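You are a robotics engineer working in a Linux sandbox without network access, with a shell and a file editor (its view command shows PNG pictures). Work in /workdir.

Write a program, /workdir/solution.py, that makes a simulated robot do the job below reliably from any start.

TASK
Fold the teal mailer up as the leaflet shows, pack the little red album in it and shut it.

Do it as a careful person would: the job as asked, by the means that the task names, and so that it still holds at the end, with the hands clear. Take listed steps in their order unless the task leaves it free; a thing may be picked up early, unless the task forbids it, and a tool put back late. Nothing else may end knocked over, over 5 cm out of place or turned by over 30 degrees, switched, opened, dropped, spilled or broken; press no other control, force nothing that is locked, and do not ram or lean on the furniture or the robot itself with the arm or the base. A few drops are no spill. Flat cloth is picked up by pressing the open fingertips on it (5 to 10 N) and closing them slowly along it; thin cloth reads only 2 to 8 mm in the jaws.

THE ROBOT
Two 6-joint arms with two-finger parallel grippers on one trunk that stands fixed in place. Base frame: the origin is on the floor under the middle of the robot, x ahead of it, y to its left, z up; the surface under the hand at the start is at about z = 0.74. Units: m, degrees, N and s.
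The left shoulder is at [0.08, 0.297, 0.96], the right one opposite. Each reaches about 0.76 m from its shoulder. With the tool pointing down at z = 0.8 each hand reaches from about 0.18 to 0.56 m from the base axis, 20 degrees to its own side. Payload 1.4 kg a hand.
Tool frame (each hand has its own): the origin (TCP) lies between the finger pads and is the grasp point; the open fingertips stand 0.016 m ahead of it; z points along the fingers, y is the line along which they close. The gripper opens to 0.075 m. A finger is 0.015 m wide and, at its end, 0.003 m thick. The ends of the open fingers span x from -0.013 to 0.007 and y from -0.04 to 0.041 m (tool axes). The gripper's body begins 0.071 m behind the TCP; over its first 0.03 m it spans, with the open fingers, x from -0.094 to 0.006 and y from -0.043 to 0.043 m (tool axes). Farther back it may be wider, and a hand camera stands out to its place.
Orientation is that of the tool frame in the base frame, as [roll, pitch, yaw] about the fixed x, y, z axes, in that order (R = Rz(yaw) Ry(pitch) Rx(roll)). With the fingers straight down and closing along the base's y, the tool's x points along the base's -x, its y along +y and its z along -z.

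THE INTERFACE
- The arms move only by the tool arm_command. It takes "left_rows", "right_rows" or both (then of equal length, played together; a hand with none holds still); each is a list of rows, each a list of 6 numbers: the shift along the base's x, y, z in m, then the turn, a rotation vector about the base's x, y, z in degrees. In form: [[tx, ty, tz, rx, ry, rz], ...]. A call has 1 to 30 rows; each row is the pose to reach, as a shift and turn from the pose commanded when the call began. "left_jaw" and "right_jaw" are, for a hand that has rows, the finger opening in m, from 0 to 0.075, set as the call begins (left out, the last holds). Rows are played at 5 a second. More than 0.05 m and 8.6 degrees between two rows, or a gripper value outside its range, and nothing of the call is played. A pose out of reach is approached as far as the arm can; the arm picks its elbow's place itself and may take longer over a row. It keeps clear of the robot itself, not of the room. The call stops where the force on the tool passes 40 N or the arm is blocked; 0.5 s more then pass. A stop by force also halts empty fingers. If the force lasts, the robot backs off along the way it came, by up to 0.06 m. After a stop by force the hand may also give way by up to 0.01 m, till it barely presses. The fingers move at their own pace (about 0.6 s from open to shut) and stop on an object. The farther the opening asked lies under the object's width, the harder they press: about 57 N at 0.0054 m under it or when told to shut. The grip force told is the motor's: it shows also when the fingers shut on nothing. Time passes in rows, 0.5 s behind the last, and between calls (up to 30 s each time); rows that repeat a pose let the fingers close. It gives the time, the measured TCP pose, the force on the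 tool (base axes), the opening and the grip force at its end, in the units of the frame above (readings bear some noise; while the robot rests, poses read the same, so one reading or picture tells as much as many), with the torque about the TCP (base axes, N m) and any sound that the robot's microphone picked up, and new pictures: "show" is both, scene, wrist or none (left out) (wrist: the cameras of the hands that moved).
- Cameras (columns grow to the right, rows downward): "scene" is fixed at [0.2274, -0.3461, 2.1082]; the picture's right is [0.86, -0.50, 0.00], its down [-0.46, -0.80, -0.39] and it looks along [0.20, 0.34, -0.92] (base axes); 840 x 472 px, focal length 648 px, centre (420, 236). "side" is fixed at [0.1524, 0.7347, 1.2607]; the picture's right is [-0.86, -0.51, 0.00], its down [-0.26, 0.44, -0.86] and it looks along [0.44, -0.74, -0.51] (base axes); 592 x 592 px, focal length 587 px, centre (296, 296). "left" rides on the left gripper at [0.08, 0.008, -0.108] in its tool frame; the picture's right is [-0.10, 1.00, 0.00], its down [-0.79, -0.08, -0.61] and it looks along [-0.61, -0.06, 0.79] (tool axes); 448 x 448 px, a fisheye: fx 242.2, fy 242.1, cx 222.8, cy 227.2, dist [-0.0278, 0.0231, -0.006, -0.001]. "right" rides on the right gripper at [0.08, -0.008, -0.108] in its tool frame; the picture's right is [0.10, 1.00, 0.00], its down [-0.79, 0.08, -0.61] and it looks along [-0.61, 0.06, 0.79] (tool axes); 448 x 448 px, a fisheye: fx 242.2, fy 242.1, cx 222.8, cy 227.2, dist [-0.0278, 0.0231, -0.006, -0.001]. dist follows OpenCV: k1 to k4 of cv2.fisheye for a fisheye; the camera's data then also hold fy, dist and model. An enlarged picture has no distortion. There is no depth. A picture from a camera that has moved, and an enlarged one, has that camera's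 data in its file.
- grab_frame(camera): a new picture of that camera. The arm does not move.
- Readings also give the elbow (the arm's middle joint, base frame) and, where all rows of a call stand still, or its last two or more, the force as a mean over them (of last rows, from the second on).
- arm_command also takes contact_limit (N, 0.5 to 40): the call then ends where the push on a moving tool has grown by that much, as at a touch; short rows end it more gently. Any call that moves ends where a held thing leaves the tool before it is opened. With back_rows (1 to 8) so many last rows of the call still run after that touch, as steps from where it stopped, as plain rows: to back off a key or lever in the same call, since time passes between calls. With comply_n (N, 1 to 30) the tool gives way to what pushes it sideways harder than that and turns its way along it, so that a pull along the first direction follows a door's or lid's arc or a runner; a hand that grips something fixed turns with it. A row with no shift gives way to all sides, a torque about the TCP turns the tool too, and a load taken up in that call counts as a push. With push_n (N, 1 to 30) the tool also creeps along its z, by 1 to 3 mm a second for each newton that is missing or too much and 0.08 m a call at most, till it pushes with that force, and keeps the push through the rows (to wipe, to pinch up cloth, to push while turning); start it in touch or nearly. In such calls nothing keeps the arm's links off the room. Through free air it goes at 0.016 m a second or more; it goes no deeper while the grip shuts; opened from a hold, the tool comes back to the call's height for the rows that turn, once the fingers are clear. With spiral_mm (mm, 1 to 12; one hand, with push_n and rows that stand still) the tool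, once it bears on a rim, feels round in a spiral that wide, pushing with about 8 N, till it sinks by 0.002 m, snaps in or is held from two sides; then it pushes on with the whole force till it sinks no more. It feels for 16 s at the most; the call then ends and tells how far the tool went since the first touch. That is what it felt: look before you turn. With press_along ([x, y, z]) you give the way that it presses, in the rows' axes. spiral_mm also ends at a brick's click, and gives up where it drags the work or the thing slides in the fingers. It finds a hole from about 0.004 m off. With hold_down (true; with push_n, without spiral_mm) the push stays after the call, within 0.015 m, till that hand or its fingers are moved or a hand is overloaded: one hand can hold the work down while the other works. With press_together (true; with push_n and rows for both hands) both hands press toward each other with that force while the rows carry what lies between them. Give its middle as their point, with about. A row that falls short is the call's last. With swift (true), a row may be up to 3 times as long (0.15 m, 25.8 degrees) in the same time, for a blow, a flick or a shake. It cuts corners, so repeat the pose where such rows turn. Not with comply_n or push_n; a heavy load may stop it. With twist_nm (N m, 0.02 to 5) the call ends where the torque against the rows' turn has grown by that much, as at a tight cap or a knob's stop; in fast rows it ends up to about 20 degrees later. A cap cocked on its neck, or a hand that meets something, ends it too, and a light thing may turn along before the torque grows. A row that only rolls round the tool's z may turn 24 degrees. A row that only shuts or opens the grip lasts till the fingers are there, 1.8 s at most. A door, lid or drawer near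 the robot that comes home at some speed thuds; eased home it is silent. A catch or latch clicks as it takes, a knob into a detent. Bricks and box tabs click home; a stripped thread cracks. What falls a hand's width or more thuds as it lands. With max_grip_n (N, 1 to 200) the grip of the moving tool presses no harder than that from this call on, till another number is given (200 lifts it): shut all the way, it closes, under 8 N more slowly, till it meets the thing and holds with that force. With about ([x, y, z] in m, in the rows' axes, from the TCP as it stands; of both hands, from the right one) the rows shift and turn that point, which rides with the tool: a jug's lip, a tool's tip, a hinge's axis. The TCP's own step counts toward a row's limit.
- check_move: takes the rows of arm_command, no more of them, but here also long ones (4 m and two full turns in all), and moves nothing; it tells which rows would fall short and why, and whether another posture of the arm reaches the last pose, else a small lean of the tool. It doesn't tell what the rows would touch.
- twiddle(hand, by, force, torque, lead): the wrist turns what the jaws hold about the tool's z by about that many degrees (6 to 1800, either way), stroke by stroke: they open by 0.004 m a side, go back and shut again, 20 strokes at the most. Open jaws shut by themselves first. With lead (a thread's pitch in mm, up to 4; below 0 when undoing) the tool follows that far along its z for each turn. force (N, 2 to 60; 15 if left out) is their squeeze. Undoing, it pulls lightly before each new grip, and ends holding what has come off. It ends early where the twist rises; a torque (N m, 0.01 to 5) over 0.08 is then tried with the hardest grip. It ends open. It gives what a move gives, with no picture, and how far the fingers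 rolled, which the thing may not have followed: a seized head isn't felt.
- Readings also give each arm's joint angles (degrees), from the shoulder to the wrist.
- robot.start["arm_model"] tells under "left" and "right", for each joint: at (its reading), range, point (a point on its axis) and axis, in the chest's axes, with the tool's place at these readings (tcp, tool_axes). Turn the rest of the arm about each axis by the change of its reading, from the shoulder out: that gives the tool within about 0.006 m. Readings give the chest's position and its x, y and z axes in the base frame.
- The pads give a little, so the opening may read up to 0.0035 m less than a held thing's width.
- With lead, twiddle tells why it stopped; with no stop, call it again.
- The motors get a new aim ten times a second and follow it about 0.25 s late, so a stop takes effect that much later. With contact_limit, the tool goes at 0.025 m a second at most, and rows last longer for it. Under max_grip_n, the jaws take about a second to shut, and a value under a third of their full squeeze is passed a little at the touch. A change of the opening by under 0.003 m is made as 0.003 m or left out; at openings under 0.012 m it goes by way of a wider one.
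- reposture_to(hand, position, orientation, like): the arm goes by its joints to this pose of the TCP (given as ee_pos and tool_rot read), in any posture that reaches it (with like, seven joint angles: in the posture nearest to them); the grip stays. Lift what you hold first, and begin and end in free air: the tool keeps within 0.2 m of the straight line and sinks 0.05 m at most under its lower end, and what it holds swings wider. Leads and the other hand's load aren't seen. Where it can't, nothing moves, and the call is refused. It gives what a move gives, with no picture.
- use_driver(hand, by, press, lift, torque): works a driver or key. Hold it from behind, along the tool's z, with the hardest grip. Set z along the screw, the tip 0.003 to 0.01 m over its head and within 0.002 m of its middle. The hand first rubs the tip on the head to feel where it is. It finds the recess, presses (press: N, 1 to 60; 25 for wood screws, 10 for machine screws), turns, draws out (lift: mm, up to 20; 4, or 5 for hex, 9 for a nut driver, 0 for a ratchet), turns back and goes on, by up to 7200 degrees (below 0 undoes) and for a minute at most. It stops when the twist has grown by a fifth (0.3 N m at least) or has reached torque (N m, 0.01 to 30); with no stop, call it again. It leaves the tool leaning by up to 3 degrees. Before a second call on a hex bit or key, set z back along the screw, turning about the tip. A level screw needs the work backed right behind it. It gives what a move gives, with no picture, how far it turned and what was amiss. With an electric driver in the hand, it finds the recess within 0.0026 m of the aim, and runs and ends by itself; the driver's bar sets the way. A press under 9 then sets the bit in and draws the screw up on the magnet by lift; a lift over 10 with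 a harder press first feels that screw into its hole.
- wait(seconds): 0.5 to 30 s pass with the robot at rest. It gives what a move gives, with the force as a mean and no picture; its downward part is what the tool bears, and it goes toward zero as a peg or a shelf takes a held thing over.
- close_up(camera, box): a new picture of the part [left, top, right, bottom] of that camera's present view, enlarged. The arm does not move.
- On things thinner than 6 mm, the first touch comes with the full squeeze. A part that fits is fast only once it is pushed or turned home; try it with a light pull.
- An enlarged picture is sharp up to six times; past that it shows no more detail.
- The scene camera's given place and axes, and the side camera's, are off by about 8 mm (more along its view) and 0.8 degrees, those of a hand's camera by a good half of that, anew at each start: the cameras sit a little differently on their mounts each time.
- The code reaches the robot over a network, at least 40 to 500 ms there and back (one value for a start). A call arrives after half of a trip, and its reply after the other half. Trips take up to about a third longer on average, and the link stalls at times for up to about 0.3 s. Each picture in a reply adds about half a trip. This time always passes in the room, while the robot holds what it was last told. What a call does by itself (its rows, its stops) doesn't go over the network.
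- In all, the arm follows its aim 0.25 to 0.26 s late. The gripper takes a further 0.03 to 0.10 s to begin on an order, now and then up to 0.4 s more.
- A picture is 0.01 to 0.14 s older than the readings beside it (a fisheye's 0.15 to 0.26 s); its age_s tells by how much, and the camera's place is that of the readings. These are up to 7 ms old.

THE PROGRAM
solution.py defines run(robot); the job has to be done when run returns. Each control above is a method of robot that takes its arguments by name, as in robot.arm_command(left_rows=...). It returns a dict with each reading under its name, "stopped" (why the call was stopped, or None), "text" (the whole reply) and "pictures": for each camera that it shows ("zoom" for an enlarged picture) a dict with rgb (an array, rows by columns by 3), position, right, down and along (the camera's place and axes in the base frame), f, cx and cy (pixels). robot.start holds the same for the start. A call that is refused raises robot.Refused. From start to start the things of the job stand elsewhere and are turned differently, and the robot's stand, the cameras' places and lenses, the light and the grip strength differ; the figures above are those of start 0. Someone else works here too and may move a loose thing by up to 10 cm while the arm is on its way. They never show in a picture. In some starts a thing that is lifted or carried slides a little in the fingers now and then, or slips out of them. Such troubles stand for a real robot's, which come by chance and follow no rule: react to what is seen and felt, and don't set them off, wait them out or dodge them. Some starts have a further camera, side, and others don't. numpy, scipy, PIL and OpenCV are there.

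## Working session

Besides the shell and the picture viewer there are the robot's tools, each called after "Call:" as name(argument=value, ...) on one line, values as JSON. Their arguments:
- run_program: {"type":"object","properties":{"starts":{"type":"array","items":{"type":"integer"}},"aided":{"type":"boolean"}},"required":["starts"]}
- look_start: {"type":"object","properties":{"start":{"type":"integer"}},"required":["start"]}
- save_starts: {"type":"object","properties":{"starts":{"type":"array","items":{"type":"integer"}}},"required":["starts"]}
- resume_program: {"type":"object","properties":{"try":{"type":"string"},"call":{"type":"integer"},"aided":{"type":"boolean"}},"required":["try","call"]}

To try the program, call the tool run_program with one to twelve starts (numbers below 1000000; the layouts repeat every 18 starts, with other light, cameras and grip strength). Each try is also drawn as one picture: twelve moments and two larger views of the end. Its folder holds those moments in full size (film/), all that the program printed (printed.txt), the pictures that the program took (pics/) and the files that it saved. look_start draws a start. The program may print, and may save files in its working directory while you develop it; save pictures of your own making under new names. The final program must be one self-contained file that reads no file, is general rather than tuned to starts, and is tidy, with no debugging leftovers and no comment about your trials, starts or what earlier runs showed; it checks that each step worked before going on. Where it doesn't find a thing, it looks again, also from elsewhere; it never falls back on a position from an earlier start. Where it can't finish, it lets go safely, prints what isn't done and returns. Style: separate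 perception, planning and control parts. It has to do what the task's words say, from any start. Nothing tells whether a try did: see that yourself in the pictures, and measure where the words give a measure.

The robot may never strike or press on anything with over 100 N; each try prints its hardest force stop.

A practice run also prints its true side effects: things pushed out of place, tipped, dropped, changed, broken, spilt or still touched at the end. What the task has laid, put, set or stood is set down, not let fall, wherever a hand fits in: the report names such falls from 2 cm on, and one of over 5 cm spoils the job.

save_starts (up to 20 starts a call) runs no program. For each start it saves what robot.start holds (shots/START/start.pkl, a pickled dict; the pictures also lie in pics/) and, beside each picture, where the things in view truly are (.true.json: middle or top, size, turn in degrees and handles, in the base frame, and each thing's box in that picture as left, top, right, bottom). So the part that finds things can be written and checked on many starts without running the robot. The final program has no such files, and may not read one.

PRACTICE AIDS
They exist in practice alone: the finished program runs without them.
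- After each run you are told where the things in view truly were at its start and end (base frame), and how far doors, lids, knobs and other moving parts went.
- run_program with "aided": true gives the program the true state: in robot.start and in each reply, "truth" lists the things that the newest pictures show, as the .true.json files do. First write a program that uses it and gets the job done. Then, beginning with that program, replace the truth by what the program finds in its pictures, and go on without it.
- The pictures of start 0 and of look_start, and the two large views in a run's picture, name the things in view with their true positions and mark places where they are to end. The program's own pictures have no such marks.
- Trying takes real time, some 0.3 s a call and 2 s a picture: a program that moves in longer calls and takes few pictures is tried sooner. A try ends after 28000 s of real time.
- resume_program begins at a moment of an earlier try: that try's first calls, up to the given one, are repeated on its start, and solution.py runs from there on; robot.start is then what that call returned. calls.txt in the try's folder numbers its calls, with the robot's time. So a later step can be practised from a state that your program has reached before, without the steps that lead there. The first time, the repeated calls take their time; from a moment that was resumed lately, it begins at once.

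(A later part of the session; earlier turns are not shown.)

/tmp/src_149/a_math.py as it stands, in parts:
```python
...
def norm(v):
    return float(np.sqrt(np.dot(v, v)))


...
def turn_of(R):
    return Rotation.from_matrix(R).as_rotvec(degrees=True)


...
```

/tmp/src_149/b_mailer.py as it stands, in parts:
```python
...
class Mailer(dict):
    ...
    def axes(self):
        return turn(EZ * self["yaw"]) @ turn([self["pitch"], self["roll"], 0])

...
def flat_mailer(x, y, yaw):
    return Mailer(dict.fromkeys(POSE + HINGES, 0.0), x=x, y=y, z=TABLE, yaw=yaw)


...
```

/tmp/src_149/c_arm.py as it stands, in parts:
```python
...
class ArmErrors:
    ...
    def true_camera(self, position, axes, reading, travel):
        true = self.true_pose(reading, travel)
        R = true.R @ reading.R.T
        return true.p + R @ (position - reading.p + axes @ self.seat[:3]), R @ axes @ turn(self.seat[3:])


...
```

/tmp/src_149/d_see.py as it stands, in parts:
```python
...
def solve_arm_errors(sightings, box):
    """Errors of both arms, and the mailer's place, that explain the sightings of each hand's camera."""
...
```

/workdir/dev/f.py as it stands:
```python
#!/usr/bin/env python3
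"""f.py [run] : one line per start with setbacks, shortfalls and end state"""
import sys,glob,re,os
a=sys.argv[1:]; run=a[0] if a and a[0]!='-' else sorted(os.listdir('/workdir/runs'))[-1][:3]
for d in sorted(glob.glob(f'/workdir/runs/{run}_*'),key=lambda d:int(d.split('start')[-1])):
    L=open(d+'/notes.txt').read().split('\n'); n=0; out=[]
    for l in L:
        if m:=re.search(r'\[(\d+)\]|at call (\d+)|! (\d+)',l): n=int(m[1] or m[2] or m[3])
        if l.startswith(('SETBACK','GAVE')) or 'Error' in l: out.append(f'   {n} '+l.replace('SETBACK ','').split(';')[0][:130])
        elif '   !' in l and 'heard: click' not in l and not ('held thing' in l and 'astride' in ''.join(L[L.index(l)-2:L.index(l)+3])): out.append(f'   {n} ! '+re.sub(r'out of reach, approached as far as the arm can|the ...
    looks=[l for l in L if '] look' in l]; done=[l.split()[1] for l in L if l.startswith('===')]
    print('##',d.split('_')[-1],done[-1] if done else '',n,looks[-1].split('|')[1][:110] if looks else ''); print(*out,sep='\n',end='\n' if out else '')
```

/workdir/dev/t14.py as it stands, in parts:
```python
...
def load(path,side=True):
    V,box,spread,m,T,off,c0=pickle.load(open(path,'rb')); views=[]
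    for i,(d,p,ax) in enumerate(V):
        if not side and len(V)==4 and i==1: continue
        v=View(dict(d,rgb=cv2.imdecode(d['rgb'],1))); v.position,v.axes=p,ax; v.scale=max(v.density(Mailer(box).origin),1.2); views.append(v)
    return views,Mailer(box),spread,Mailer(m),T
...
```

Call:
run_program(starts=[416,420,424,425], aided=true)

```text
start 416: the program ran to its end; ended at 1195 s after 689 calls; force stops 0; side effects: none; picture: runs/159_start416/film.png
truly, at the start (base frame, m): teal mailer middle [0.348, 0.107, 0.741], turned -29.0 degrees; little red album middle [0.642, -0.091, 0.751], turned -81.0 degrees; teal mailer inside top [0.35, 0.111, 0.743], turned -29.0 degrees; teal mailer back wall middle [0.389, 0.182, 0.741], turned to -0.0 degrees (shut 90.0, open 0.0); teal mailer left back ear middle [0.286, 0.236, 0.741], turned to 0.0 degrees (shut 90.0, open 0.0); teal mailer left outer wall middle [0.243, 0.164, 0.741], turned to -0.0 degrees (shut 90.0, open 0.0); teal mailer lid middle [0.429, 0.256, 0.741], turned to -0.0 degrees (shut 90.0, open 0.0); teal mailer left lid wing middle [0.341, 0.306, 0.741], turned to 0.0 degrees (shut 90.0, open 0.0); teal mailer left wall top middle [0.216, 0.179, 0.741], turned to 0.0 degrees (shut 90.0, open 0.0); teal mailer left inner wall middle [0.191, 0.193, 0.741], turned to 0.0 degrees (shut 90.0, open 0.0); teal mailer right back ear middle [0.49, 0.126, 0.741], turned to 0.0 degrees (shut 90.0, open 0.0); teal mailer front wall middle [0.307, 0.032, 0.741], turned to 0.0 degrees (shut 90.0, open 0.0); teal mailer left front ear middle [0.206, 0.088, 0.741], turned to -0.0 degrees (shut 90.0, open 0.0); teal mailer right lid wing middle [0.519, 0.209, 0.741], turned to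 0.0 degrees (shut 90.0, open 0.0); teal mailer right outer wall middle [0.453, 0.05, 0.741], turned to -0.0 degrees (shut 90.0, open 0.0); teal mailer tuck flap middle [0.467, 0.327, 0.741], turned to -0.0 degrees (shut 90.0, open 0.0)
truly, at the end (base frame, m): teal mailer middle [0.432, 0.032, 0.741], turned -47.0 degrees; little red album middle [0.436, 0.029, 0.754], turned 43.0 degrees; teal mailer inside top [0.435, 0.034, 0.743], turned -47.0 degrees; teal mailer left wall top middle [0.371, 0.098, 0.794], turned to 91.4 degrees (shut 90.0, open 0.0); teal mailer left back ear middle [0.395, 0.12, 0.766], turned to 89.5 degrees (shut 90.0, open 0.0); teal mailer left outer wall middle [0.369, 0.1, 0.768], turned to 89.5 degrees (shut 90.0, open 0.0); teal mailer left inner wall middle [0.373, 0.095, 0.768], turned to 87.8 degrees (shut 90.0, open 0.0); teal mailer left lid wing middle [0.376, 0.092, 0.773], turned to 88.8 degrees (shut 90.0, open 0.0); teal mailer left front ear middle [0.346, 0.075, 0.767], turned to 89.5 degrees (shut 90.0, open 0.0); teal mailer back wall middle [0.475, 0.071, 0.768], turned to 90.8 degrees (shut 90.0, open 0.0); teal mailer lid middle [0.433, 0.032, 0.792], turned to 91.5 degrees (shut 90.0, open 0.0); teal mailer right front ear middle [0.469, -0.057, 0.767], turned to 89.5 degrees (shut 90.0, open 0.0); teal mailer front wall middle [0.388, -0.008, 0.768], turned to 89.6 degrees (shut 90.0, open 0.0); teal mailer tuck flap middle [0.391, -0.006, 0.767], turned to 88.0 degrees (shut 90.0, open 0.0); teal mailer right wall top middle [0.493, -0.035, 0.794], turned to 92.5 degrees (shut 90.0, open 0.0)
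truly, parts that move: teal mailer back wall turns from 90 (shut) to 0 (open) degrees: -0 at the start, -0 to 92.3 on the way, 90.8 at the end; teal mailer left back ear turns from 90 (shut) to 0 (open) degrees: 0 at the start, -10.2 to 153.1 on the way, 89.5 at the end; teal mailer left outer wall turns from 90 (shut) to 0 (open) degrees: -0 at the start, -0 to 90.5 on the way, 89.5 at the end; teal mailer lid turns from 90 (shut) to 0 (open) degrees: -0 at the start, -3 to 91.5 on the way, 91.5 at the end; teal mailer left lid wing turns from 90 (shut) to 0 (open) degrees: 0 at the start, -3.3 to 95.1 on the way, 88.8 at the end; teal mailer left wall top turns from 90 (shut) to 0 (open) degrees: 0 at the start, -0.2 to 96.4 on the way, 91.4 at the end; teal mailer left inner wall turns from 90 (shut) to 0 (open) degrees: 0 at the start, -0.9 to 111.5 on the way, 87.8 at the end; teal mailer right back ear turns from 90 (shut) to 0 (open) degrees: 0 at the start, -0.9 to 141.8 on the way, 89.5 at the end
Trying again, because the finger lost the tuck flap's edge

start 420: the program ran to its end; ended at 654 s after 435 calls; force stops 0; side effects: none; picture: runs/159_start420/film.png
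truly, at the start (base frame, m): teal mailer middle [0.409, 0.111, 0.741], turned -58.0 degrees; little red album middle [0.742, -0.103, 0.751], turned 19.0 degrees; teal mailer inside top [0.413, 0.113, 0.743], turned -58.0 degrees; teal mailer left outer wall middle [0.347, 0.213, 0.741], turned to -0.0 degrees (shut 90.0, open 0.0); teal mailer left wall top middle [0.331, 0.239, 0.741], turned to 0.0 degrees (shut 90.0, open 0.0); teal mailer left front ear middle [0.277, 0.166, 0.741], turned to -0.0 degrees (shut 90.0, open 0.0); teal mailer left inner wall middle [0.316, 0.264, 0.741], turned to 0.0 degrees (shut 90.0, open 0.0); teal mailer left back ear middle [0.421, 0.254, 0.741], turned to 0.0 degrees (shut 90.0, open 0.0); teal mailer front wall middle [0.337, 0.066, 0.741], turned to 0.0 degrees (shut 90.0, open 0.0); teal mailer back wall middle [0.482, 0.156, 0.741], turned to -0.0 degrees (shut 90.0, open 0.0); teal mailer left lid wing middle [0.502, 0.287, 0.741], turned to 0.0 degrees (shut 90.0, open 0.0); teal mailer lid middle [0.554, 0.199, 0.741], turned to -0.0 degrees (shut 90.0, open 0.0); teal mailer right outer wall middle [0.472, 0.009, 0.741], turned to -0.0 degrees (shut 90.0, open 0.0); teal mailer right front ear middle [0.398, -0.032, 0.741], turned to -0.0 degrees (shut 90.0, open 0.0); teal mailer right back ear middle [0.542, 0.056, 0.741], turned to 0.0 degrees (shut 90.0, open 0.0); teal mailer right wall top middle [0.488, -0.017, 0.741], turned to 0.0 degrees (shut 90.0, open 0.0)
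truly, at the end (base frame, m): teal mailer middle [0.325, 0.03, 0.741], turned -83.0 degrees; little red album middle [0.742, -0.103, 0.751], turned 19.0 degrees; teal mailer inside top [0.329, 0.031, 0.743], turned -83.0 degrees; teal mailer left lid wing middle [0.372, 0.138, 0.853], turned to 1.1 degrees (shut 90.0, open 0.0); teal mailer left wall top middle [0.314, 0.12, 0.795], turned to 80.2 degrees (shut 90.0, open 0.0); teal mailer left outer wall middle [0.313, 0.123, 0.768], turned to 89.5 degrees (shut 90.0, open 0.0); teal mailer right inner wall middle [0.348, -0.144, 0.761], turned to 1.2 degrees (shut 90.0, open 0.0); teal mailer left front ear middle [0.28, 0.115, 0.768], turned to 89.5 degrees (shut 90.0, open 0.0); teal mailer left inner wall middle [0.314, 0.116, 0.77], turned to 98.9 degrees (shut 90.0, open 0.0); teal mailer left back ear middle [0.347, 0.124, 0.767], turned to 89.5 degrees (shut 90.0, open 0.0); teal mailer right wall top middle [0.344, -0.118, 0.749], turned to 17.3 degrees (shut 90.0, open 0.0); teal mailer right front ear middle [0.303, -0.072, 0.768], turned to 71.3 degrees (shut 90.0, open 0.0); teal mailer right outer wall middle [0.341, -0.089, 0.744], turned to 6.3 degrees (shut 90.0, open 0.0); teal mailer right lid wing middle [0.398, -0.062, 0.853], turned to 0.9 degrees (shut 90.0, open 0.0); teal mailer tuck flap middle [0.386, 0.038, 0.932], turned to 0.7 degrees (shut 90.0, open 0.0); teal mailer lid middle [0.385, 0.038, 0.852], turned to 0.7 degrees (shut 90.0, open 0.0)
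truly, parts that move: teal mailer left outer wall turns from 90 (shut) to 0 (open) degrees: -0 at the start, -0 to 90.5 on the way, 89.5 at the end; teal mailer left wall top turns from 90 (shut) to 0 (open) degrees: 0 at the start, 0 to 85.7 on the way, 80.2 at the end; teal mailer left front ear turns from 90 (shut) to 0 (open) degrees: -0 at the start, -7.2 to 144.5 on the way, 89.5 at the end; teal mailer left inner wall turns from 90 (shut) to 0 (open) degrees: 0 at the start, -0.7 to 111.4 on the way, 98.9 at the end; teal mailer left back ear turns from 90 (shut) to 0 (open) degrees: 0 at the start, -10.2 to 160.6 on the way, 89.5 at the end; teal mailer front wall turns from 90 (shut) to 0 (open) degrees: 0 at the start, 0 to 138.1 on the way, 87.8 at the end; teal mailer back wall turns from 90 (shut) to 0 (open) degrees: -0 at the start, -0 to 92.3 on the way, 88.8 at the end; teal mailer left lid wing turns from 90 (shut) to 0 (open) degrees: 0 at the start, -6.4 to 1.5 on the way, 1.1 at the end
Trying again, because the finger did not get under the side flap
Trying again, because the finger did not get under the side flap
Trying again, because the finger did not get under the side flap
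Trying again, because the finger did not get under the side flap

start 424: the program ran to its end; ended at 1575 s after 968 calls; force stops 0; side effects: none; picture: runs/159_start424/film.png
truly, at the start (base frame, m): teal mailer middle [0.318, 0.116, 0.741], turned -26.0 degrees; little red album middle [0.571, -0.074, 0.751], turned 17.0 degrees; teal mailer inside top [0.32, 0.12, 0.743], turned -26.0 degrees; teal mailer left lid wing middle [0.304, 0.314, 0.741], turned to 0.0 degrees (shut 90.0, open 0.0); teal mailer lid middle [0.394, 0.268, 0.741], turned to -0.0 degrees (shut 90.0, open 0.0); teal mailer back wall middle [0.356, 0.193, 0.741], turned to -0.0 degrees (shut 90.0, open 0.0); teal mailer tuck flap middle [0.429, 0.34, 0.741], turned to -0.0 degrees (shut 90.0, open 0.0); teal mailer left back ear middle [0.252, 0.243, 0.741], turned to 0.0 degrees (shut 90.0, open 0.0); teal mailer right lid wing middle [0.485, 0.224, 0.741], turned to 0.0 degrees (shut 90.0, open 0.0); teal mailer left outer wall middle [0.211, 0.17, 0.741], turned to -0.0 degrees (shut 90.0, open 0.0); teal mailer right back ear middle [0.459, 0.14, 0.741], turned to 0.0 degrees (shut 90.0, open 0.0); teal mailer left wall top middle [0.184, 0.183, 0.741], turned to 0.0 degrees (shut 90.0, open 0.0); teal mailer left inner wall middle [0.158, 0.196, 0.741], turned to 0.0 degrees (shut 90.0, open 0.0); teal mailer right outer wall middle [0.426, 0.063, 0.741], turned to -0.0 degrees (shut 90.0, open 0.0); teal mailer front wall middle [0.28, 0.04, 0.741], turned to 0.0 degrees (shut 90.0, open 0.0); teal mailer left front ear middle [0.177, 0.092, 0.741], turned to -0.0 degrees (shut 90.0, open 0.0)
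truly, at the end (base frame, m): teal mailer middle [0.4, 0.005, 0.741], turned -52.0 degrees; little red album middle [0.412, 0.004, 0.754], turned 38.0 degrees; teal mailer inside top [0.403, 0.007, 0.743], turned -52.0 degrees; teal mailer left wall top middle [0.344, 0.076, 0.795], turned to 85.7 degrees (shut 90.0, open 0.0); teal mailer left back ear middle [0.37, 0.096, 0.766], turned to 89.5 degrees (shut 90.0, open 0.0); teal mailer left outer wall middle [0.342, 0.078, 0.768], turned to 89.5 degrees (shut 90.0, open 0.0); teal mailer left inner wall middle [0.346, 0.073, 0.769], turned to 93.5 degrees (shut 90.0, open 0.0); teal mailer left lid wing middle [0.349, 0.07, 0.773], turned to 88.8 degrees (shut 90.0, open 0.0); teal mailer left front ear middle [0.318, 0.055, 0.767], turned to 89.5 degrees (shut 90.0, open 0.0); teal mailer right front ear middle [0.429, -0.087, 0.767], turned to 89.5 degrees (shut 90.0, open 0.0); teal mailer right wall top middle [0.455, -0.066, 0.794], turned to 90.8 degrees (shut 90.0, open 0.0); teal mailer front wall middle [0.353, -0.032, 0.768], turned to 89.7 degrees (shut 90.0, open 0.0); teal mailer tuck flap middle [0.355, -0.03, 0.767], turned to 88.0 degrees (shut 90.0, open 0.0); teal mailer right outer wall middle [0.457, -0.069, 0.768], turned to 89.5 degrees (shut 90.0, open 0.0); teal mailer right lid wing middle [0.451, -0.06, 0.773], turned to 88.8 degrees (shut 90.0, open 0.0); teal mailer right inner wall middle [0.453, -0.063, 0.768], turned to 88.4 degrees (shut 90.0, open 0.0)
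truly, parts that move: teal mailer left lid wing turns from 90 (shut) to 0 (open) degrees: 0 at the start, -3.1 to 95.9 on the way, 88.8 at the end; teal mailer lid turns from 90 (shut) to 0 (open) degrees: -0 at the start, -0.4 to 91.5 on the way, 91.5 at the end; teal mailer back wall turns from 90 (shut) to 0 (open) degrees: -0 at the start, -0 to 92.3 on the way, 90.8 at the end; teal mailer tuck flap turns from 90 (shut) to 0 (open) degrees: -0 at the start, -16.6 to 133.5 on the way, 88 at the end; teal mailer left back ear turns from 90 (shut) to 0 (open) degrees: 0 at the start, -9.9 to 156.2 on the way, 89.5 at the end; teal mailer right lid wing turns from 90 (shut) to 0 (open) degrees: 0 at the start, -1.5 to 95.2 on the way, 88.8 at the end; teal mailer left outer wall turns from 90 (shut) to 0 (open) degrees: -0 at the start, -0 to 90.5 on the way, 89.5 at the end; teal mailer right back ear turns from 90 (shut) to 0 (open) degrees: 0 at the start, -1 to 139.6 on the way, 89.5 at the end
Trying again, because the tuck flap did not stay folded
Trying again, because the tuck flap did not go in behind the front wall
Trying again, because the tuck flap did not go in behind the front wall
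Trying again, because the tuck flap did not stay folded

start 425: the program ran to its end; ended at 938 s after 672 calls; force stops 0; side effects: swap album was dropped, not set down; little red album was let fall 6 cm into its place; picture: runs/159_start425/film.png
truly, at the start (base frame, m): teal mailer middle [0.435, 0.196, 0.741], turned -66.0 degrees; little red album middle [0.438, -0.213, 0.751], turned -110.0 degrees; teal mailer inside top [0.439, 0.197, 0.743], turned -66.0 degrees; teal mailer left front ear middle [0.311, 0.266, 0.741], turned to -0.0 degrees (shut 90.0, open 0.0); teal mailer left outer wall middle [0.386, 0.305, 0.741], turned to -0.0 degrees (shut 90.0, open 0.0); teal mailer left wall top middle [0.374, 0.332, 0.741], turned to 0.0 degrees (shut 90.0, open 0.0); teal mailer left inner wall middle [0.361, 0.359, 0.741], turned to 0.0 degrees (shut 90.0, open 0.0); teal mailer left back ear middle [0.464, 0.336, 0.741], turned to 0.0 degrees (shut 90.0, open 0.0); teal mailer front wall middle [0.358, 0.161, 0.741], turned to 0.0 degrees (shut 90.0, open 0.0); teal mailer right front ear middle [0.407, 0.055, 0.741], turned to -0.0 degrees (shut 90.0, open 0.0); teal mailer back wall middle [0.513, 0.231, 0.741], turned to -0.0 degrees (shut 90.0, open 0.0); teal mailer right inner wall middle [0.509, 0.033, 0.741], turned to 0.0 degrees (shut 90.0, open 0.0); teal mailer left lid wing middle [0.549, 0.359, 0.741], turned to 0.0 degrees (shut 90.0, open 0.0); teal mailer right wall top middle [0.497, 0.059, 0.741], turned to 0.0 degrees (shut 90.0, open 0.0); teal mailer right outer wall middle [0.485, 0.086, 0.741], turned to -0.0 degrees (shut 90.0, open 0.0); teal mailer lid middle [0.59, 0.266, 0.741], turned to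 -0.0 degrees (shut 90.0, open 0.0)
truly, at the end (base frame, m): teal mailer middle [0.43, 0.017, 0.741], turned -50.0 degrees; little red album middle [0.439, 0.006, 0.754], turned 44.0 degrees; teal mailer inside top [0.433, 0.02, 0.743], turned -50.0 degrees; teal mailer left wall top middle [0.371, 0.086, 0.795], turned to 86.1 degrees (shut 90.0, open 0.0); teal mailer left back ear middle [0.396, 0.107, 0.766], turned to 89.5 degrees (shut 90.0, open 0.0); teal mailer left outer wall middle [0.369, 0.088, 0.768], turned to 89.5 degrees (shut 90.0, open 0.0); teal mailer left inner wall middle [0.374, 0.083, 0.769], turned to 93.1 degrees (shut 90.0, open 0.0); teal mailer left lid wing middle [0.376, 0.08, 0.773], turned to 88.8 degrees (shut 90.0, open 0.0); teal mailer left front ear middle [0.346, 0.064, 0.767], turned to 89.5 degrees (shut 90.0, open 0.0); teal mailer right front ear middle [0.463, -0.073, 0.767], turned to 89.5 degrees (shut 90.0, open 0.0); teal mailer front wall middle [0.385, -0.021, 0.768], turned to 89.6 degrees (shut 90.0, open 0.0); teal mailer tuck flap middle [0.387, -0.019, 0.767], turned to 88.1 degrees (shut 90.0, open 0.0); teal mailer back wall middle [0.474, 0.055, 0.768], turned to 90.9 degrees (shut 90.0, open 0.0); teal mailer right wall top middle [0.488, -0.051, 0.794], turned to 93.0 degrees (shut 90.0, open 0.0); teal mailer lid middle [0.43, 0.018, 0.792], turned to 91.4 degrees (shut 90.0, open 0.0); teal mailer right outer wall middle [0.49, -0.054, 0.768], turned to 89.5 degrees (shut 90.0, open 0.0)
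truly, parts that move: teal mailer left front ear turns from 90 (shut) to 0 (open) degrees: -0 at the start, -11.7 to 142.5 on the way, 89.5 at the end; teal mailer left outer wall turns from 90 (shut) to 0 (open) degrees: -0 at the start, -0.1 to 90.5 on the way, 89.5 at the end; teal mailer left wall top turns from 90 (shut) to 0 (open) degrees: 0 at the start, 0 to 95.1 on the way, 86.1 at the end; teal mailer left inner wall turns from 90 (shut) to 0 (open) degrees: 0 at the start, -1.5 to 114.3 on the way, 93.1 at the end; teal mailer left back ear turns from 90 (shut) to 0 (open) degrees: 0 at the start, -9.6 to 156.1 on the way, 89.5 at the end; teal mailer front wall turns from 90 (shut) to 0 (open) degrees: 0 at the start, 0 to 140.2 on the way, 89.6 at the end; teal mailer right front ear turns from 90 (shut) to 0 (open) degrees: -0 at the start, -11.7 to 136.2 on the way, 89.5 at the end; teal mailer back wall turns from 90 (shut) to 0 (open) degrees: -0 at the start, -0 to 92.3 on the way, 90.9 at the end
Trying again, because stopped in row 7 (right hand): the held thing left the tool; the commanded pose is now the measured one
```

```bash
cd /workdir; python dev/f.py 159; grep -n -A22 "set_mailer_aside done" runs/159_start425/notes.txt | cut -c1-220 | head -60
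```

```text
## start416 press_lid 683  dxy=[-1 -1] dyaw=-1 tilt=0 l=92 lw=89 f=90 rw=89 t=88 ri=87(+3)
   610 overfold_tuck the finger lost the tuck flap's edge
## start420 recover 429  dxy=[ 0 -3] dyaw=1 tilt=1 lt=81(+9) li=99(-9) f=87 b=88(-4) ro=19(-7) rfe=72(+3) rbe=79(+4) rt=35(+15) ri=9(-
   252 ! stopped in row 5 (left hand): the held thing left the tool
   256 ! stopped in row 5 (left hand): the held thing left the tool
   361 fold_right_wall the finger did not get under the side flap
   378 fold_right_wall the finger did not get under the side flap
   395 fold_right_wall the finger did not get under the side flap
   412 fold_right_wall the finger did not get under the side flap
   429 fold_right_wall the finger did not get under the side flap
   429 GAVE UP the finger did not get under the side flap at call 429
## start424 press_lid 962  dxy=[ 0 -1] dyaw=0 tilt=0 lw=89(-3) l=92 t=88(-9) rw=89(+3) lt=86(+4) li=94(-4) f=90
   655 overfold_tuck the tuck flap did not stay folded
   706 enter_tuck the tuck flap did not go in behind the front wall
   762 enter_tuck the tuck flap did not go in behind the front wall
   832 overfold_tuck the tuck flap did not stay folded
## start425 press_lid 666  dxy=[-2  1] dyaw=-0 tilt=0 lt=86(+4) li=93(-3) f=90 ri=86(+4) lw=89 rt=93(-3) l=91 rw=89 t=88(+19)
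   477 ! stopped in row 7 (right hand): the held thing left the tool
   477 pack_album stopped in row 7 (right hand): the held thing left the tool
112:=== set_mailer_aside done at call 441
113-  [443] album (array([ 611., -181.,  751.]), 70) (array([3.4, 3.3]), 1)
114-  [448] album (array([ 612., -178.,  751.]), 74) (array([4.2, 5.6]), 5)
115-  [450] pressed r [272 217  27] e=[ 0 -1  4] F=[ 0  1 13] w=0.0
116-  [451] drawn r [268 197  26] e=[0 3 3] F=[0 5 6] w=0.0
117-  [455] album (array([ 498., -158.,  751.]), 76) (array([6. , 3.2]), 1)
118-  [460] album (array([ 495., -159.,  751.]), 75) (array([3.8, 1.7]), 0)
119-  [466] album r [250 104  12] e=[1 2 3] F=[ 0 -1  4] w=55.4
120-  [474] look [388  89] -89 z0 p-0 r0 n562 b3 | dxy=[0 2] dyaw=-0 tilt=0 lt=86(+4) f=89 b=89 ri=86(+4) rt=93(-3)
121-   ! 477 ['stopped in row 7 (right hand): the held thing left the tool; the commanded pose is now the measured one']
122-SETBACK pack_album stopped in row 7 (right hand): the held thing left the tool; the commanded pose is now the measured one
123-  [484] look [389  89] -89 z0 p-0 r0 n502 b14 | dxy=[-1  2] dyaw=-0 tilt=0 lt=86(+4) f=89 b=89 rt=93(-3)
124-=== recover done at call 484
125-  [489] look [388  89] -89 z0 p0 r0 n659 b12 | dxy=[-1  2] dyaw=-0 tilt=0 lt=86(+4) f=89 b=89 ri=86(+4) rt=93(-3)
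126-  [490] album (array([386.,  77., 754.]), 6) (array([-1.5,  2.3]), 2)
127-   album in box (array([12., -3., 14.]), np.float64(4.948563030285371))
128-=== pack_album done at call 490
129-  [496] look [389  89] -89 z1 p0 r0 n732 b14 | dxy=[0 2] dyaw=-0 tilt=0 lt=86(+4) ri=86(+4) rt=93(-3)
130-  [504] look [389  89] -89 z1 p0 r0 n719 b15 | dxy=[0 2] dyaw=-0 tilt=0 lt=86(+4) ri=86(+4) lw=3 rt=93(-3)
131-   grips l:-110,192,-48 r:111,191,-132
132-  [509] look [464   2] -91 z1 p-0 r-0 n813 b14 | dxy=[-1  0] dyaw=-1 tilt=0 lt=86(+4) ri=86(+4) rt=93(-3)
133-   grips l:-110,194,-48 r:111,191,-132
134-  [511] peek twisted:  lt=86 ri=86 lw=90 rt=93 l=14 rw=89
```

```bash
cd /workdir; cut -c1-190 runs/159_start420/notes.txt | head -120
```

```text
  calib [13, 13] misfit 1.39 off [-1.1  4.3  0.2]
=== calibrate done at call 62
  [66] look [408 115] -58 z-0 p0 r-0 n675 b2 | dxy=[0 0] dyaw=-0 tilt=0
  [67] album (array([744., -95., 751.]), 20) (array([2.8, 3.4]), 1)
  [73] look [408 115] -58 z0 p-0 r-0 n844 b4 | dxy=[0 0] dyaw=0 tilt=0
  [82] look [390  63] -78 z-0 p0 r-0 n627 b1 | dxy=[0 0] dyaw=1 tilt=0
  [83] album (array([743., -94., 751.]), 20) (array([2.2, 4.7]), 1)
=== lay_out done at call 83
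  [89] look [390  63] -78 z-0 p0 r-0 n725 b5 | dxy=[0 0] dyaw=1 tilt=0
  [95] look [390  63] -78 z-0 p0 r-0 n658 b6 | dxy=[0 0] dyaw=1 tilt=0
  [109] look [390  63] -78 z-1 p-0 r1 n583 b8 | dxy=[0 1] dyaw=1 tilt=0 lt=14(+3)
   flap 14.873803133663802
  [118] look [385  58] -81 z60 p-15 r9 n499 b4 | dxy=[0 1] dyaw=1 tilt=17 lt=20(+11) lw=0(+5) ro=1(+5) rfe=0(+7)
  [127] look [388  73] -77 z2 p-3 r0 n766 b3 | dxy=[0 1] dyaw=1 tilt=3 lt=16(+6) f=51
   grips r:53,-85,122
=== take_front_wall done at call 127
  [132] look [385  48] -83 z45 p-16 r0 n695 b5 | dxy=[0 1] dyaw=0 tilt=15 lt=16(+6) f=36 b=4(+3)
  [144] look [392  51] -83 z2 p-3 r0 n670 b2 | dxy=[0 0] dyaw=1 tilt=6 lo=3(+4) lt=16 f=42(+7) b=36
=== crease_back_wall done at call 144
  [149] look [374  52] -99 z5 p-5 r0 n752 b4 | dxy=[0 0] dyaw=1 tilt=5 lt=16(+3) f=81 b=36
  [160] look [350  35] -54 z0 p-0 r-0 n675 b2 | dxy=[1 0] dyaw=-0 tilt=1 f=74 b=35
   grips r:55,-81,123
=== fold_front_wall done at call 160
  [165] look [349  35] -54 z1 p-0 r-0 n700 b2 | dxy=[1 0] dyaw=0 tilt=1 f=74 b=35
  [171] look [349  35] -54 z1 p0 r-0 n663 b3 | dxy=[1 0] dyaw=0 tilt=1 f=74 b=36
   grips r:56,-81,123 l:-103,180,-35
  [172] over l [-88 -51  51] e=[ 1 -6  3] F=[-1 -3  7] w=2.3
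  [172] over r [ 46 -66   0] e=[ 1  1 -7] F=[-1 -3 -5] w=2.3
  [173] peek back over: tilt=36 lt=16 lbe=-5 f=45 lw=-6 l=11
  [182] look [368  30] -90 z1 p-0 r-0 n717 b5 | dxy=[0 0] dyaw=1 tilt=0 lt=16(+5) f=82 b=82
=== fold_back_wall done at call 182
  [190] look [369  30] -90 z1 p-0 r-0 n664 b11 | dxy=[1 0] dyaw=1 tilt=0 lt=16(+5) f=82 b=82
  [198] look [371  29] -91 z1 p-0 r-0 n784 b6 | dxy=[0 0] dyaw=0 tilt=0 lt=16(+5) lfe=86 f=82 b=82
  [204] look [372  29] -91 z0 p-0 r-0 n788 b2 | dxy=[1 0] dyaw=0 tilt=0 lt=16(+5) lfe=86 f=82 b=82
  [212] look [372  30] -92 z1 p-0 r0 n723 b3 | dxy=[0 1] dyaw=0 tilt=0 lt=16(+5) lfe=86 lbe=96 f=82 b=68
=== fold_left_ears done at call 212
  [216] peek nudged: tilt=7 lt=16 lfe=86 lbe=96 f=89 b=92
  [221] look [373  30] -91 z0 p-0 r0 n795 b2 | dxy=[1 0] dyaw=0 tilt=0 lt=16(+5) lfe=86 lbe=96 f=82 b=83 rt=0(-5) ri=0(-5)
  [230] look [379  31] -90 z3 p2 r1 n764 b6 | dxy=[0 0] dyaw=1 tilt=2 lo=24 lt=27 lfe=86 li=7 lbe=96 f=90 b=81
  [235] look [379  31] -90 z2 p1 r1 n663 b9 | dxy=[0 1] dyaw=1 tilt=1 lo=79(-4) lt=25(+8) lfe=88 li=5 lbe=96(-3) f=88 b=81
=== raise done at call 237
  [239] peek over:  lo=90 lt=74 lfe=91 li=16 lbe=96 f=88 b=81
  [241] peek mid:  lo=90 lt=76 lfe=90 li=40 lbe=96 f=88 b=82
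  [242] down l [-73  -6  18] e=[3 6 4] F=[-2 -2  3] w=42.2
  [243] peek down:  lo=90 lt=79 lfe=90 li=60 lbe=94 f=88 b=83
  [244] squeeze l [-86  -4  18] e=[2 8 3] F=[-1  2  0] w=8.7
  [245] peek squeeze:  lo=90 lt=69 lfe=90 li=111 lbe=90 f=87 b=83
  [246] lever l [-88  -7  12] e=[ 2  5 -2] F=[-4  2 13] w=15.6
  [247] peek lever:  lo=90 lt=75 lfe=90 li=106 lbe=90 f=87 b=83
  [248] lever l [-91 -17  10] e=[-1 -4 -5] F=[ 2  1 -1] w=9.5
  [249] peek lever:  lo=90 lt=71 lfe=90 li=109 lbe=90 f=88 b=83
  [250] lever l [-91 -22   2] e=[ -2  -9 -11] F=[-7  0 11] w=17.9
  [251] peek lever:  lo=90 lt=74 lfe=90 li=106 lbe=90 f=88 b=84
   ! 252 ['stopped in row 5 (left hand): the held thing left the tool; the commanded pose is now the measured one']
  [252] lever l [-91 -22   7] e=[0 0 0] F=[2 2 0] w=10.3
  [253] peek lever:  lo=90 lt=72 lfe=90 li=108 lbe=90 f=88 b=83
  [254] lever l [-90 -26   1] e=[ -1 -12 -12] F=[-5  0  9] w=17.9
  [255] peek lever:  lo=90 lt=76 lfe=90 li=105 lbe=90 f=88 b=84
   ! 256 ['stopped in row 5 (left hand): the held thing left the tool; the commanded pose is now the measured one']
  [256] lever l [-92 -21   8] e=[0 0 0] F=[0 3 0] w=9.9
  [257] peek lever:  lo=90 lt=74 lfe=90 li=106 lbe=90 f=88 b=84
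   ! 258 ['heard: click, click']
  [258] lever l [-89 -23   1] e=[  1 -10 -12] F=[-7 -1 10] w=17.1
  [259] peek lever:  lo=90 lt=80 lfe=90 li=100 lbe=90 f=88 b=84
  [267] look [383  33] -90 z4 p0 r2 n729 b7 | dxy=[1 0] dyaw=1 tilt=2 lt=79(+11) li=100(-10) f=88 b=88
  [272] look [384  35] -89 z0 p0 r-0 n714 b8 | dxy=[1 0] dyaw=0 tilt=0 lt=79(+11) li=100(-10) f=92 b=88
  [276] seat l [-89 -16  55] e=[-2 -4 -2] F=[ 0  0 12] w=0.0
  [277] peek seat:  lt=79 li=100 f=92 b=88
  [278] seat l [-90 -18  53] e=[-2 -6 -4] F=[ 0  0 21] w=0.0
  [279] peek seat:  lt=79 li=100 f=92 b=88
  [284] seat l [-87 -17  55] e=[-2 -4 -2] F=[ 1  1 14] w=0.0
  [285] peek seat:  lt=80 li=100 f=92 b=88
  [286] seat l [-87 -19  53] e=[-2 -6 -4] F=[ 0  0 19] w=0.0
  [287] peek seat:  lt=83 li=96 f=92 b=88
  [293] seat l [-94 -17  52] e=[-4 -4 -5] F=[-1  0 11] w=0.0
  [294] peek seat:  lt=84 li=95 f=92 b=88
  [295] seat l [-94 -19  51] e=[-5 -6 -6] F=[ 0  0 20] w=0.0
  [296] peek seat:  lt=84 li=95 f=92 b=88
  [302] look [384  35] -89 z1 p0 r-0 n712 b8 | dxy=[1 0] dyaw=0 tilt=0 lt=84(+6) li=95(-5) f=92 b=88
=== fold_left_wall done at call 302
  [311] look [391  30] -84 z-0 p-0 r0 n625 b6 | dxy=[ 1 -1] dyaw=-0 tilt=0 lt=84(+6) li=95(-5) f=91 b=88
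  [321] look [387  23] -86 z-1 p1 r-1 n542 b9 | dxy=[ 1 -7] dyaw=0 tilt=0 lt=84(+6) li=97(-7) f=91(+3) b=88(-4) rw=1(+5)
=== hold_left_wall done at call 321
  [329] look [386  22] -87 z-1 p-0 r-0 n644 b11 | dxy=[ 2 -8] dyaw=0 tilt=0 lt=83(+7) li=97(-7) f=91 b=88(-3)
  [337] look [385  23] -87 z-2 p0 r-1 n545 b11 | dxy=[ 2 -8] dyaw=0 tilt=0 lt=83(+7) li=97(-7) f=91 rfe=72(+9)
  [344] look [384  25] -87 z-1 p0 r-1 n491 b10 | dxy=[ 1 -6] dyaw=-0 tilt=0 lt=83(+7) li=97(-7) f=91 b=88
  [352] look [383  25] -87 z-1 p0 r-1 n691 b10 | dxy=[ 0 -6] dyaw=1 tilt=0 lt=83(+7) li=97(-7) f=91 rfe=71(+8) rbe=79(-8)
=== fold_right_ears done at call 352
  [361] look [383  24] -88 z-0 p1 r-1 n723 b11 | dxy=[ 0 -4] dyaw=1 tilt=0 lt=83(+7) li=97(-7) f=88 b=88(-6) lw=1(+3) ro=14(-6) rfe=73(+6) rbe=79(-10) rt=32(+18) ri=13(-6)
SETBACK fold_right_wall the finger did not get under the side flap
  [369] look [386  19] -88 z1 p-0 r-1 n578 b11 | dxy=[ 1 -5] dyaw=1 tilt=1 lt=83(+7) li=98(-8) f=88 b=88(-4) l=0(+5) ro=0(+5) rfe=71(+5) rbe=79(+5)
=== recover done at call 369
  [378] look [382  13] -91 z1 p0 r-1 n738 b11 | dxy=[ 0 -3] dyaw=0 tilt=0 lt=82(+8) li=98(-8) f=88 b=88(-4) ro=16(-7) rfe=72(+3) rbe=79(+4) rt=34(+16) ri=11(-4)
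SETBACK fold_right_wall the finger did not get under the side flap
  [386] look [382  15] -89 z1 p-1 r-1 n601 b11 | dxy=[ 1 -5] dyaw=1 tilt=1 lt=82(+8) li=99(-9) f=88 b=88(-4) l=0(+5) ro=2(+6) rfe=71(+5) rbe=79(+6)
=== recover done at call 386
  [395] look [378  10] -92 z1 p-0 r-1 n724 b11 | dxy=[ 0 -3] dyaw=-0 tilt=0 lt=82(+8) li=98(-8) f=87 b=88(-4) ro=18(-8) rfe=72(+3) rbe=79(+4) rt=35(+16) ri=10(-3)
SETBACK fold_right_wall the finger did not get under the side flap
  [403] look [383  11] -90 z0 p-0 r-1 n591 b11 | dxy=[ 1 -3] dyaw=0 tilt=0 lt=82(+8) li=99(-9) f=87 b=88 ro=4(+5) rfe=71(+4) rbe=79(+5)
=== recover done at call 403
  [412] look [378   6] -92 z0 p-0 r-1 n740 b10 | dxy=[ 0 -3] dyaw=0 tilt=0 lt=82(+8) li=99(-9) f=87 b=88(-3) ro=18(-8) rfe=72(+3) rbe=79(+3) rt=35(+16) ri=9
SETBACK fold_right_wall the finger did not get under the side flap
  [420] look [379  14] -89 z1 p-1 r-1 n613 b11 | dxy=[ 1 -5] dyaw=0 tilt=1 lt=81(+9) li=99(-9) f=87 b=88(-4) l=0(+6) ro=4(+6) rfe=71(+4) rbe=79(+6)
=== recover done at call 420
  [429] look [375   9] -92 z1 p-0 r-1 n715 b11 | dxy=[ 0 -3] dyaw=1 tilt=1 lt=81(+9) li=99(-9) f=87 b=88(-4) ro=19(-7) rfe=72(+3) rbe=79(+4) rt=35(+15) ri=9(-3)
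SETBACK fold_right_wall the finger did not get under the side flap
GAVE UP the finger did not get under the side flap at call 429
```

```bash
cd /workdir; grep -h "calib \[" runs/1[3-5]*/notes.txt | awk '{print $5}' | sort -n | tr '\n' ' '; echo; grep -n "def solve_arm_errors" -A48 src/d_see.py; grep -n "def sight_camera" -A22 src/d_see.py; grep -n "class ArmErrors" -A75 src/c_arm.py
```

```text
0.43 0.44 0.48 0.48 0.49 0.49 0.50 0.50 0.51 0.54 0.54 0.54 0.55 0.56 0.56 0.58 0.59 0.59 0.60 0.60 0.62 0.70 1.39 
312:def solve_arm_errors(sightings, box):
313-    """Errors of both arms, and the mailer's place, that explain the sightings of each hand's camera."""
314-    def placed(x):
315-        return box.but(x=box["x"] + x[0], y=box["y"] + x[1], yaw=box["yaw"] + x[2])
316-
317-    def errors(x):
318-        return {hand: ArmErrors(hand, ArmErrors.USUAL + values) for hand, values in zip(HANDS, np.split(x[3:], 2))}
319-
320-    def misfit(x):
321-        moved, rows = placed(x), []
322-        R = box.axes @ moved.axes.T
323-        for hand, arm in errors(x).items():
324-            for s in sightings[hand]:
325-                position, axes = arm.true_camera(*s.nominal, s.reading, s.travel)
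326-                shift = R @ (position - moved.origin) + box.origin - s.position
327-                rows.append(s.weight @ np.r_[shift @ s.axes, turn_of(s.axes.T @ R @ axes)])
328-        return np.r_[np.concatenate(rows), x / np.r_[20, 20, 3, ArmErrors.SPREAD, ArmErrors.SPREAD]]
329-
330-    solution = least_squares(misfit, np.zeros(37), loss="soft_l1", f_scale=2.0, max_nfev=12, ftol=1e-3)
331-    return errors(solution.x), placed(solution.x), float(np.median(np.abs(solution.fun)))
302:def sight_camera(view, box):
303-    """Where the camera truly is, judged by the flat mailer, with the weight of that finding; None if it is not seen."""
304-    fit = fit_edges([view], box, {}, (12, 4), (35, 35, 25, 25, 15, 15, 8, 8, 5, 3, 3))
305-    if fit.agreeing < 90:
306-        return None
307-    view.move(fit.offsets[0])
308-    covariance = np.linalg.inv(fit.information) + np.diag(np.repeat([0.4, 0.07], 3) ** 2)
309-    return view.position, view.axes, np.linalg.cholesky(np.linalg.inv(covariance)).T
310-
311-
312-def solve_arm_errors(sightings, box):
313-    """Errors of both arms, and the mailer's place, that explain the sightings of each hand's camera."""
314-    def placed(x):
315-        return box.but(x=box["x"] + x[0], y=box["y"] + x[1], yaw=box["yaw"] + x[2])
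316-
317-    def errors(x):
318-        return {hand: ArmErrors(hand, ArmErrors.USUAL + values) for hand, values in zip(HANDS, np.split(x[3:], 2))}
319-
320-    def misfit(x):
321-        moved, rows = placed(x), []
322-        R = box.axes @ moved.axes.T
323-        for hand, arm in errors(x).items():
324-            for s in sightings[hand]:
50:class ArmErrors:
51-    """How an arm differs from its readings: joint zeros, shift and tilt of its foot, seat of its camera."""
52-
53-    USUAL = vec(0, 1, 0, 0, 0, 0, 0, 0, 0, 0, -1, 0, 0, 0, 0, 0, 0)
54-    SPREAD = vec(0.6, 0.8, 0.5, 2, 2, 2, 8, 5, 5, 0.4, 0.4, 5, 5, 5, 0.5, 0.5, 0.5)
55-
56-    def __init__(self, hand, values=np.zeros(17)):
57-        self.hand, self.zeros, self.shift, self.seat = hand, values[:6], values[6:9], values[11:]
58-        self.tilt = turn([*values[9:11], 0])
59-
60-    def true_pose(self, reading, travel):
61-        """travel holds the sign of each joint's last motion."""
62-        q = joints(self.hand, reading)
63-        read, true = linkage(self.hand, q)[0], linkage(self.hand, q + self.zeros - BACKLASH * travel)[0]
64-        p, R = reading.p + true.p - read.p, true.R @ read.R.T @ reading.R
65-        return Pose(self.tilt @ (p - SHOULDER[self.hand]) + SHOULDER[self.hand] + self.shift, self.tilt @ R)
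66-
67-    def read_joints(self, pose):
68-        p = self.tilt.T @ (pose.p - self.shift - SHOULDER[self.hand]) + SHOULDER[self.hand]
69-        return joints(self.hand, Pose(p, self.tilt.T @ pose.R)) - self.zeros
70-
71-    def true_camera(self, position, axes, reading, travel):
72-        true = self.true_pose(reading, travel)
73-        R = true.R @ reading.R.T
74-        return true.p + R @ (position - reading.p + axes @ self.seat[:3]), R @ axes @ turn(self.seat[3:])
75-
76-
77-def block(near, far, step):
78-    """Points on the frustum between two rectangles, each given as x0, x1, y0, y1, z."""
79-    points, layers = [], np.linspace(near, far, int(abs(near[4] - far[4]) / step) + 2)
80-    for x0, x1, y0, y1, z in layers:
81-        for x in np.linspace(x0, x1, int((x1 - x0) / step) + 2):
82-            points += [(x, y, z) for y in np.linspace(y0, y1, int((y1 - y0) / step) + 2)
83-                       if x in (x0, x1) or y in (y0, y1) or z in (near[4], far[4])]
84-    return np.array(points)
85-
86-
87-def tube(a, b, radius, step=16):
88-    around = np.linspace(0, 360, max(3, int(6.3 * radius / step)), endpoint=False)
89-    ring = np.c_[cos(around), sin(around), 0 * around] @ frame(b - a, vec(3, 5, 8)).T * radius
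90-    return np.vstack([(np.linspace(a, b, int(norm(b - a) / step) + 2)[:, None] + ring).reshape(-1, 3), a, b])
91-
92-
93-FINGER = np.vstack([block((-8, 5, 0, 2.5, 16), (-35, 6, 0, 11, -20), 8), block((-35, 6, 0, 11, -20), (-60, 6, 0, 26, -48), 14),
94-                    block((-60, 6, 0, 26, -48), (-94, 6, 0, 26, -58), 16), block((-94, 6, 0, 26, -58), (-94, 6, 0, 26, -75), 18)])
95-PALM = np.vstack([block((-94, 6, -43, 43, -71), (-94, 6, -43, 43, -95), 16), tube(vec(-44, 0, -90), vec(-44, 0, -195), 30),
96-                  block((70, 98, -20, 20, -100), (70, 98, -20, 20, -130), 15), tube(vec(-15, 0, -140), vec(80, 0, -120), 7),
97-                  block((-95, -70, -12, 12, -95), (-95, -70, -12, 12, -125), 15)])
98-
99-
100-def hand_points(pose, opening):
101-    finger = FINGER + EY * opening / 2
102-    return np.vstack([finger, finger * [1, -1, 1], PALM]) @ pose.R.T + pose.p
103-
104-
105-def wrist_points(hand, pose):
106-    _, points, axes = linkage(hand, joints(hand, pose))
107-    return np.vstack([tube(points[4] + 20 * axes[4], points[4] + 85 * axes[4], 32),
108-                      tube(points[3] + 40 * axes[4], points[4] + 40 * axes[4], 35),
109-                      tube(points[3] - 35 * axes[3], points[3] + 35 * axes[3], 35), tube(points[2], points[3], 35, 25)])
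110-
111-
112-def trunk_gap(points):
113-    """Least distance to the plate that carries the arms."""
114-    outside = np.maximum(np.maximum(vec(-100, -390, 850) - points, points - vec(135, 390, 895)), 0)
115-    return np.linalg.norm(outside, axis=1).min()
```

```bash
cd /workdir; cat > /tmp/cal.py <<'EOF'
import sys,pickle; sys.path.insert(0,'/workdir/src')
from g_job import *
np.set_printoptions(precision=1,suppress=True,linewidth=200)
S,b=pickle.load(open(f'/workdir/runs/{sys.argv[1]}/sightings.pkl','rb'))
box=flat_mailer(0,0,0).but(b)
E,moved,mis=solve_arm_errors(S,box)
R=box.axes@moved.axes.T
print(mis)
for h in HANDS:
    a=E[h]; print(h,a.zeros,a.shift,turn_of(a.tilt),a.seat)
    for s in S[h]:
        p,ax=a.true_camera(*s.nominal,s.reading,s.travel)
        sh=R@(p-moved.origin)+box.origin-s.position; r=np.r_[sh@s.axes,turn_of(s.axes.T@R@ax)]
        print('  ',r,'|',round(norm(s.weight@r),1),'| off nominal',(s.position-s.nominal[0]),turn_of(s.axes@s.nominal[1].T))
EOF
python /tmp/cal.py 159_start420; ls runs/159_start420/pics | head -40 | tr '\n' ' '
```

```text
1.394716062049902
left [ 0.8  2.6 -1.1  2.1  0.6  3.6] [ 1.8 -0.2  0.1] [ 0.5 -0.7  0. ] [ 0.4 -0.   0.4  0.3 -1.6  2.1]
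   [-3.3  1.8 -1.3 -0.1  0.1  0.2] | 7.9 | off nominal [19.2  7.6 -3.1] [ 3.5  1.6 -5.8]
   [-3.3  2.6 -1.8  0.2  0.4  0.3] | 7.8 | off nominal [17.   0.5 -5.7] [ 4.   2.3 -5.8]
   [-3.3  5.3 -1.3  0.4  0.5  0.3] | 7.7 | off nominal [19.1 -3.9 -8. ] [ 6.6  2.5 -4.8]
   [-3.8 -1.7  1.1 -0.   0.2  0.3] | 6.8 | off nominal [17.4  4.  -6.4] [ 3.   2.1 -5.8]
   [-0.3 -2.9 -1.3 -0.3  0.3  0.2] | 4.7 | off nominal [14.1  8.5 -4.1] [ 2.7  2.3 -6. ]
   [-1.9 -1.4 -1.3 -0.1 -0.1 -0.1] | 5.7 | off nominal [13.4 15.8 -7.7] [ 4.2  1.9 -5.8]
   [ 0.7 -0.4  0.6  0.1 -0.1 -0.1] | 2.5 | off nominal [ 5.3 12.  -7.9] [ 3.2  2.1 -6. ]
   [ 3.3 -0.9  0.1  0.2 -0.4 -0.1] | 5.1 | off nominal [  5.4  13.1 -12.3] [ 3.3  1.6 -5.6]
   [ 2.1  1.4 -1.   0.3 -0.4 -0.2] | 3.3 | off nominal [  3.8  11.5 -17.2] [ 3.7  1.9 -5.7]
   [ 1.6  5.   1.7  0.4 -0.3 -0.2] | 8.1 | off nominal [  0.3   1.2 -13.4] [ 1.5  0.7 -5.7]
   [ 3.6  9.2  0.2 -0.1 -0.4  0.1] | 17.1 | off nominal [  2.  -3. -10.] [ 1.3  1.  -5.4]
   [ 1.7 -0.7  0.9 -0.1 -0.2  0.1] | 3.7 | off nominal [ 7.4 14.  -8.5] [ 3.3  1.7 -5.5]
   [-3.   4.6 -4.7 -0.   0.2  0.2] | 14.7 | off nominal [17.6 16.  -1.2] [ 7.6  2.4 -4. ]
right [ 1.2  2.7 -1.6  0.2 -2.1 -0.3] [ 1.3  1.3 -0. ] [-0.6 -0.5  0. ] [ 0.5  0.8  1.6  0.3  1.  -0.8]
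   [-6.1  6.5 -2.9 -0.  -0.   0.2] | 15.3 | off nominal [  5.8  17.6 -10.2] [-2.2 -0.6  2.3]
   [-1.6 -2.3 -5.3 -0.1  0.4  0.2] | 11.2 | off nominal [ 10.8  15.2 -13.1] [-3.2 -1.6  0.2]
   [-3.1  0.7 -5.6 -0.1  0.  -0.4] | 12.6 | off nominal [ 5.6 16.2 -7.1] [-3.3 -0.5  0.7]
   [-1.5  5.6 -1.   0.2  0.   0.1] | 8.2 | off nominal [ 5.6  8.6 -7.4] [-3.5 -1.2  1.5]
   [-3.4  4.1 -2.2  0.4 -0.   0.1] | 7.5 | off nominal [ 3.1 11.3 -6.8] [-3.4 -0.8  1.9]
   [-1.4  1.3  0.2  0.2  0.1  0.1] | 3.0 | off nominal [ 3.2  9.2 -7. ] [-3.3 -1.1  1.6]
   [ 1.4  2.6  1.4  0.1 -0.1  0. ] | 4.9 | off nominal [ 5.4  9.1 -8.1] [-3.4 -0.9  1.7]
   [-0.3 -0.3  0.2  0.1 -0.2 -0. ] | 2.5 | off nominal [ 3.4 12.9 -7.9] [-3.3 -0.7  2. ]
   [ 0.6 -2.5 -1.5  0.2 -0.1  0. ] | 7.0 | off nominal [ 3.1 13.7 -6.9] [-3.4 -0.4  1.8]
   [-2.5 -1.3 -2.2 -0.  -0.   0. ] | 6.5 | off nominal [ 5.1 12.3 -9.1] [-3.2 -0.2  1.8]
   [-0.  -3.6 -0.3 -0.2  0.1  0. ] | 6.2 | off nominal [ 6.  10.9 -9.3] [-3.2 -0.6  1.8]
   [ 5.2 -1.  -3.4 -0.1 -0.2 -0.1] | 9.1 | off nominal [ 7.7 11.8 -8.9] [-3.7 -0.6  0.8]
   [-0.9 -6.  -2.2  0.   0.4  0.4] | 13.4 | off nominal [  7.6   5.3 -22.4] [-3.2 -1.4  2.2]
000_left.json 000_left.png 000_right.json 000_right.png 000_scene.json 000_scene.png 000_side.json 000_side.png 004_zoom.json 004_zoom.png 005_zoom.json 005_zoom.png 006_zoom.json 006_zoom.png 009_left.json 009_left.png 011_left.json 011_left.png 014_left.json 014_left.png 016_left.json 016_left.png 019_left.json 019_left.png 021_left.json 021_left.png 024_left.json 024_left.png 026_left.json 026_left.png 029_left.json 029_left.png 031_left.json 031_left.png 034_left.json 034_left.png 037_left.json 037_left.png 039_left.json 039_left.png 
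```

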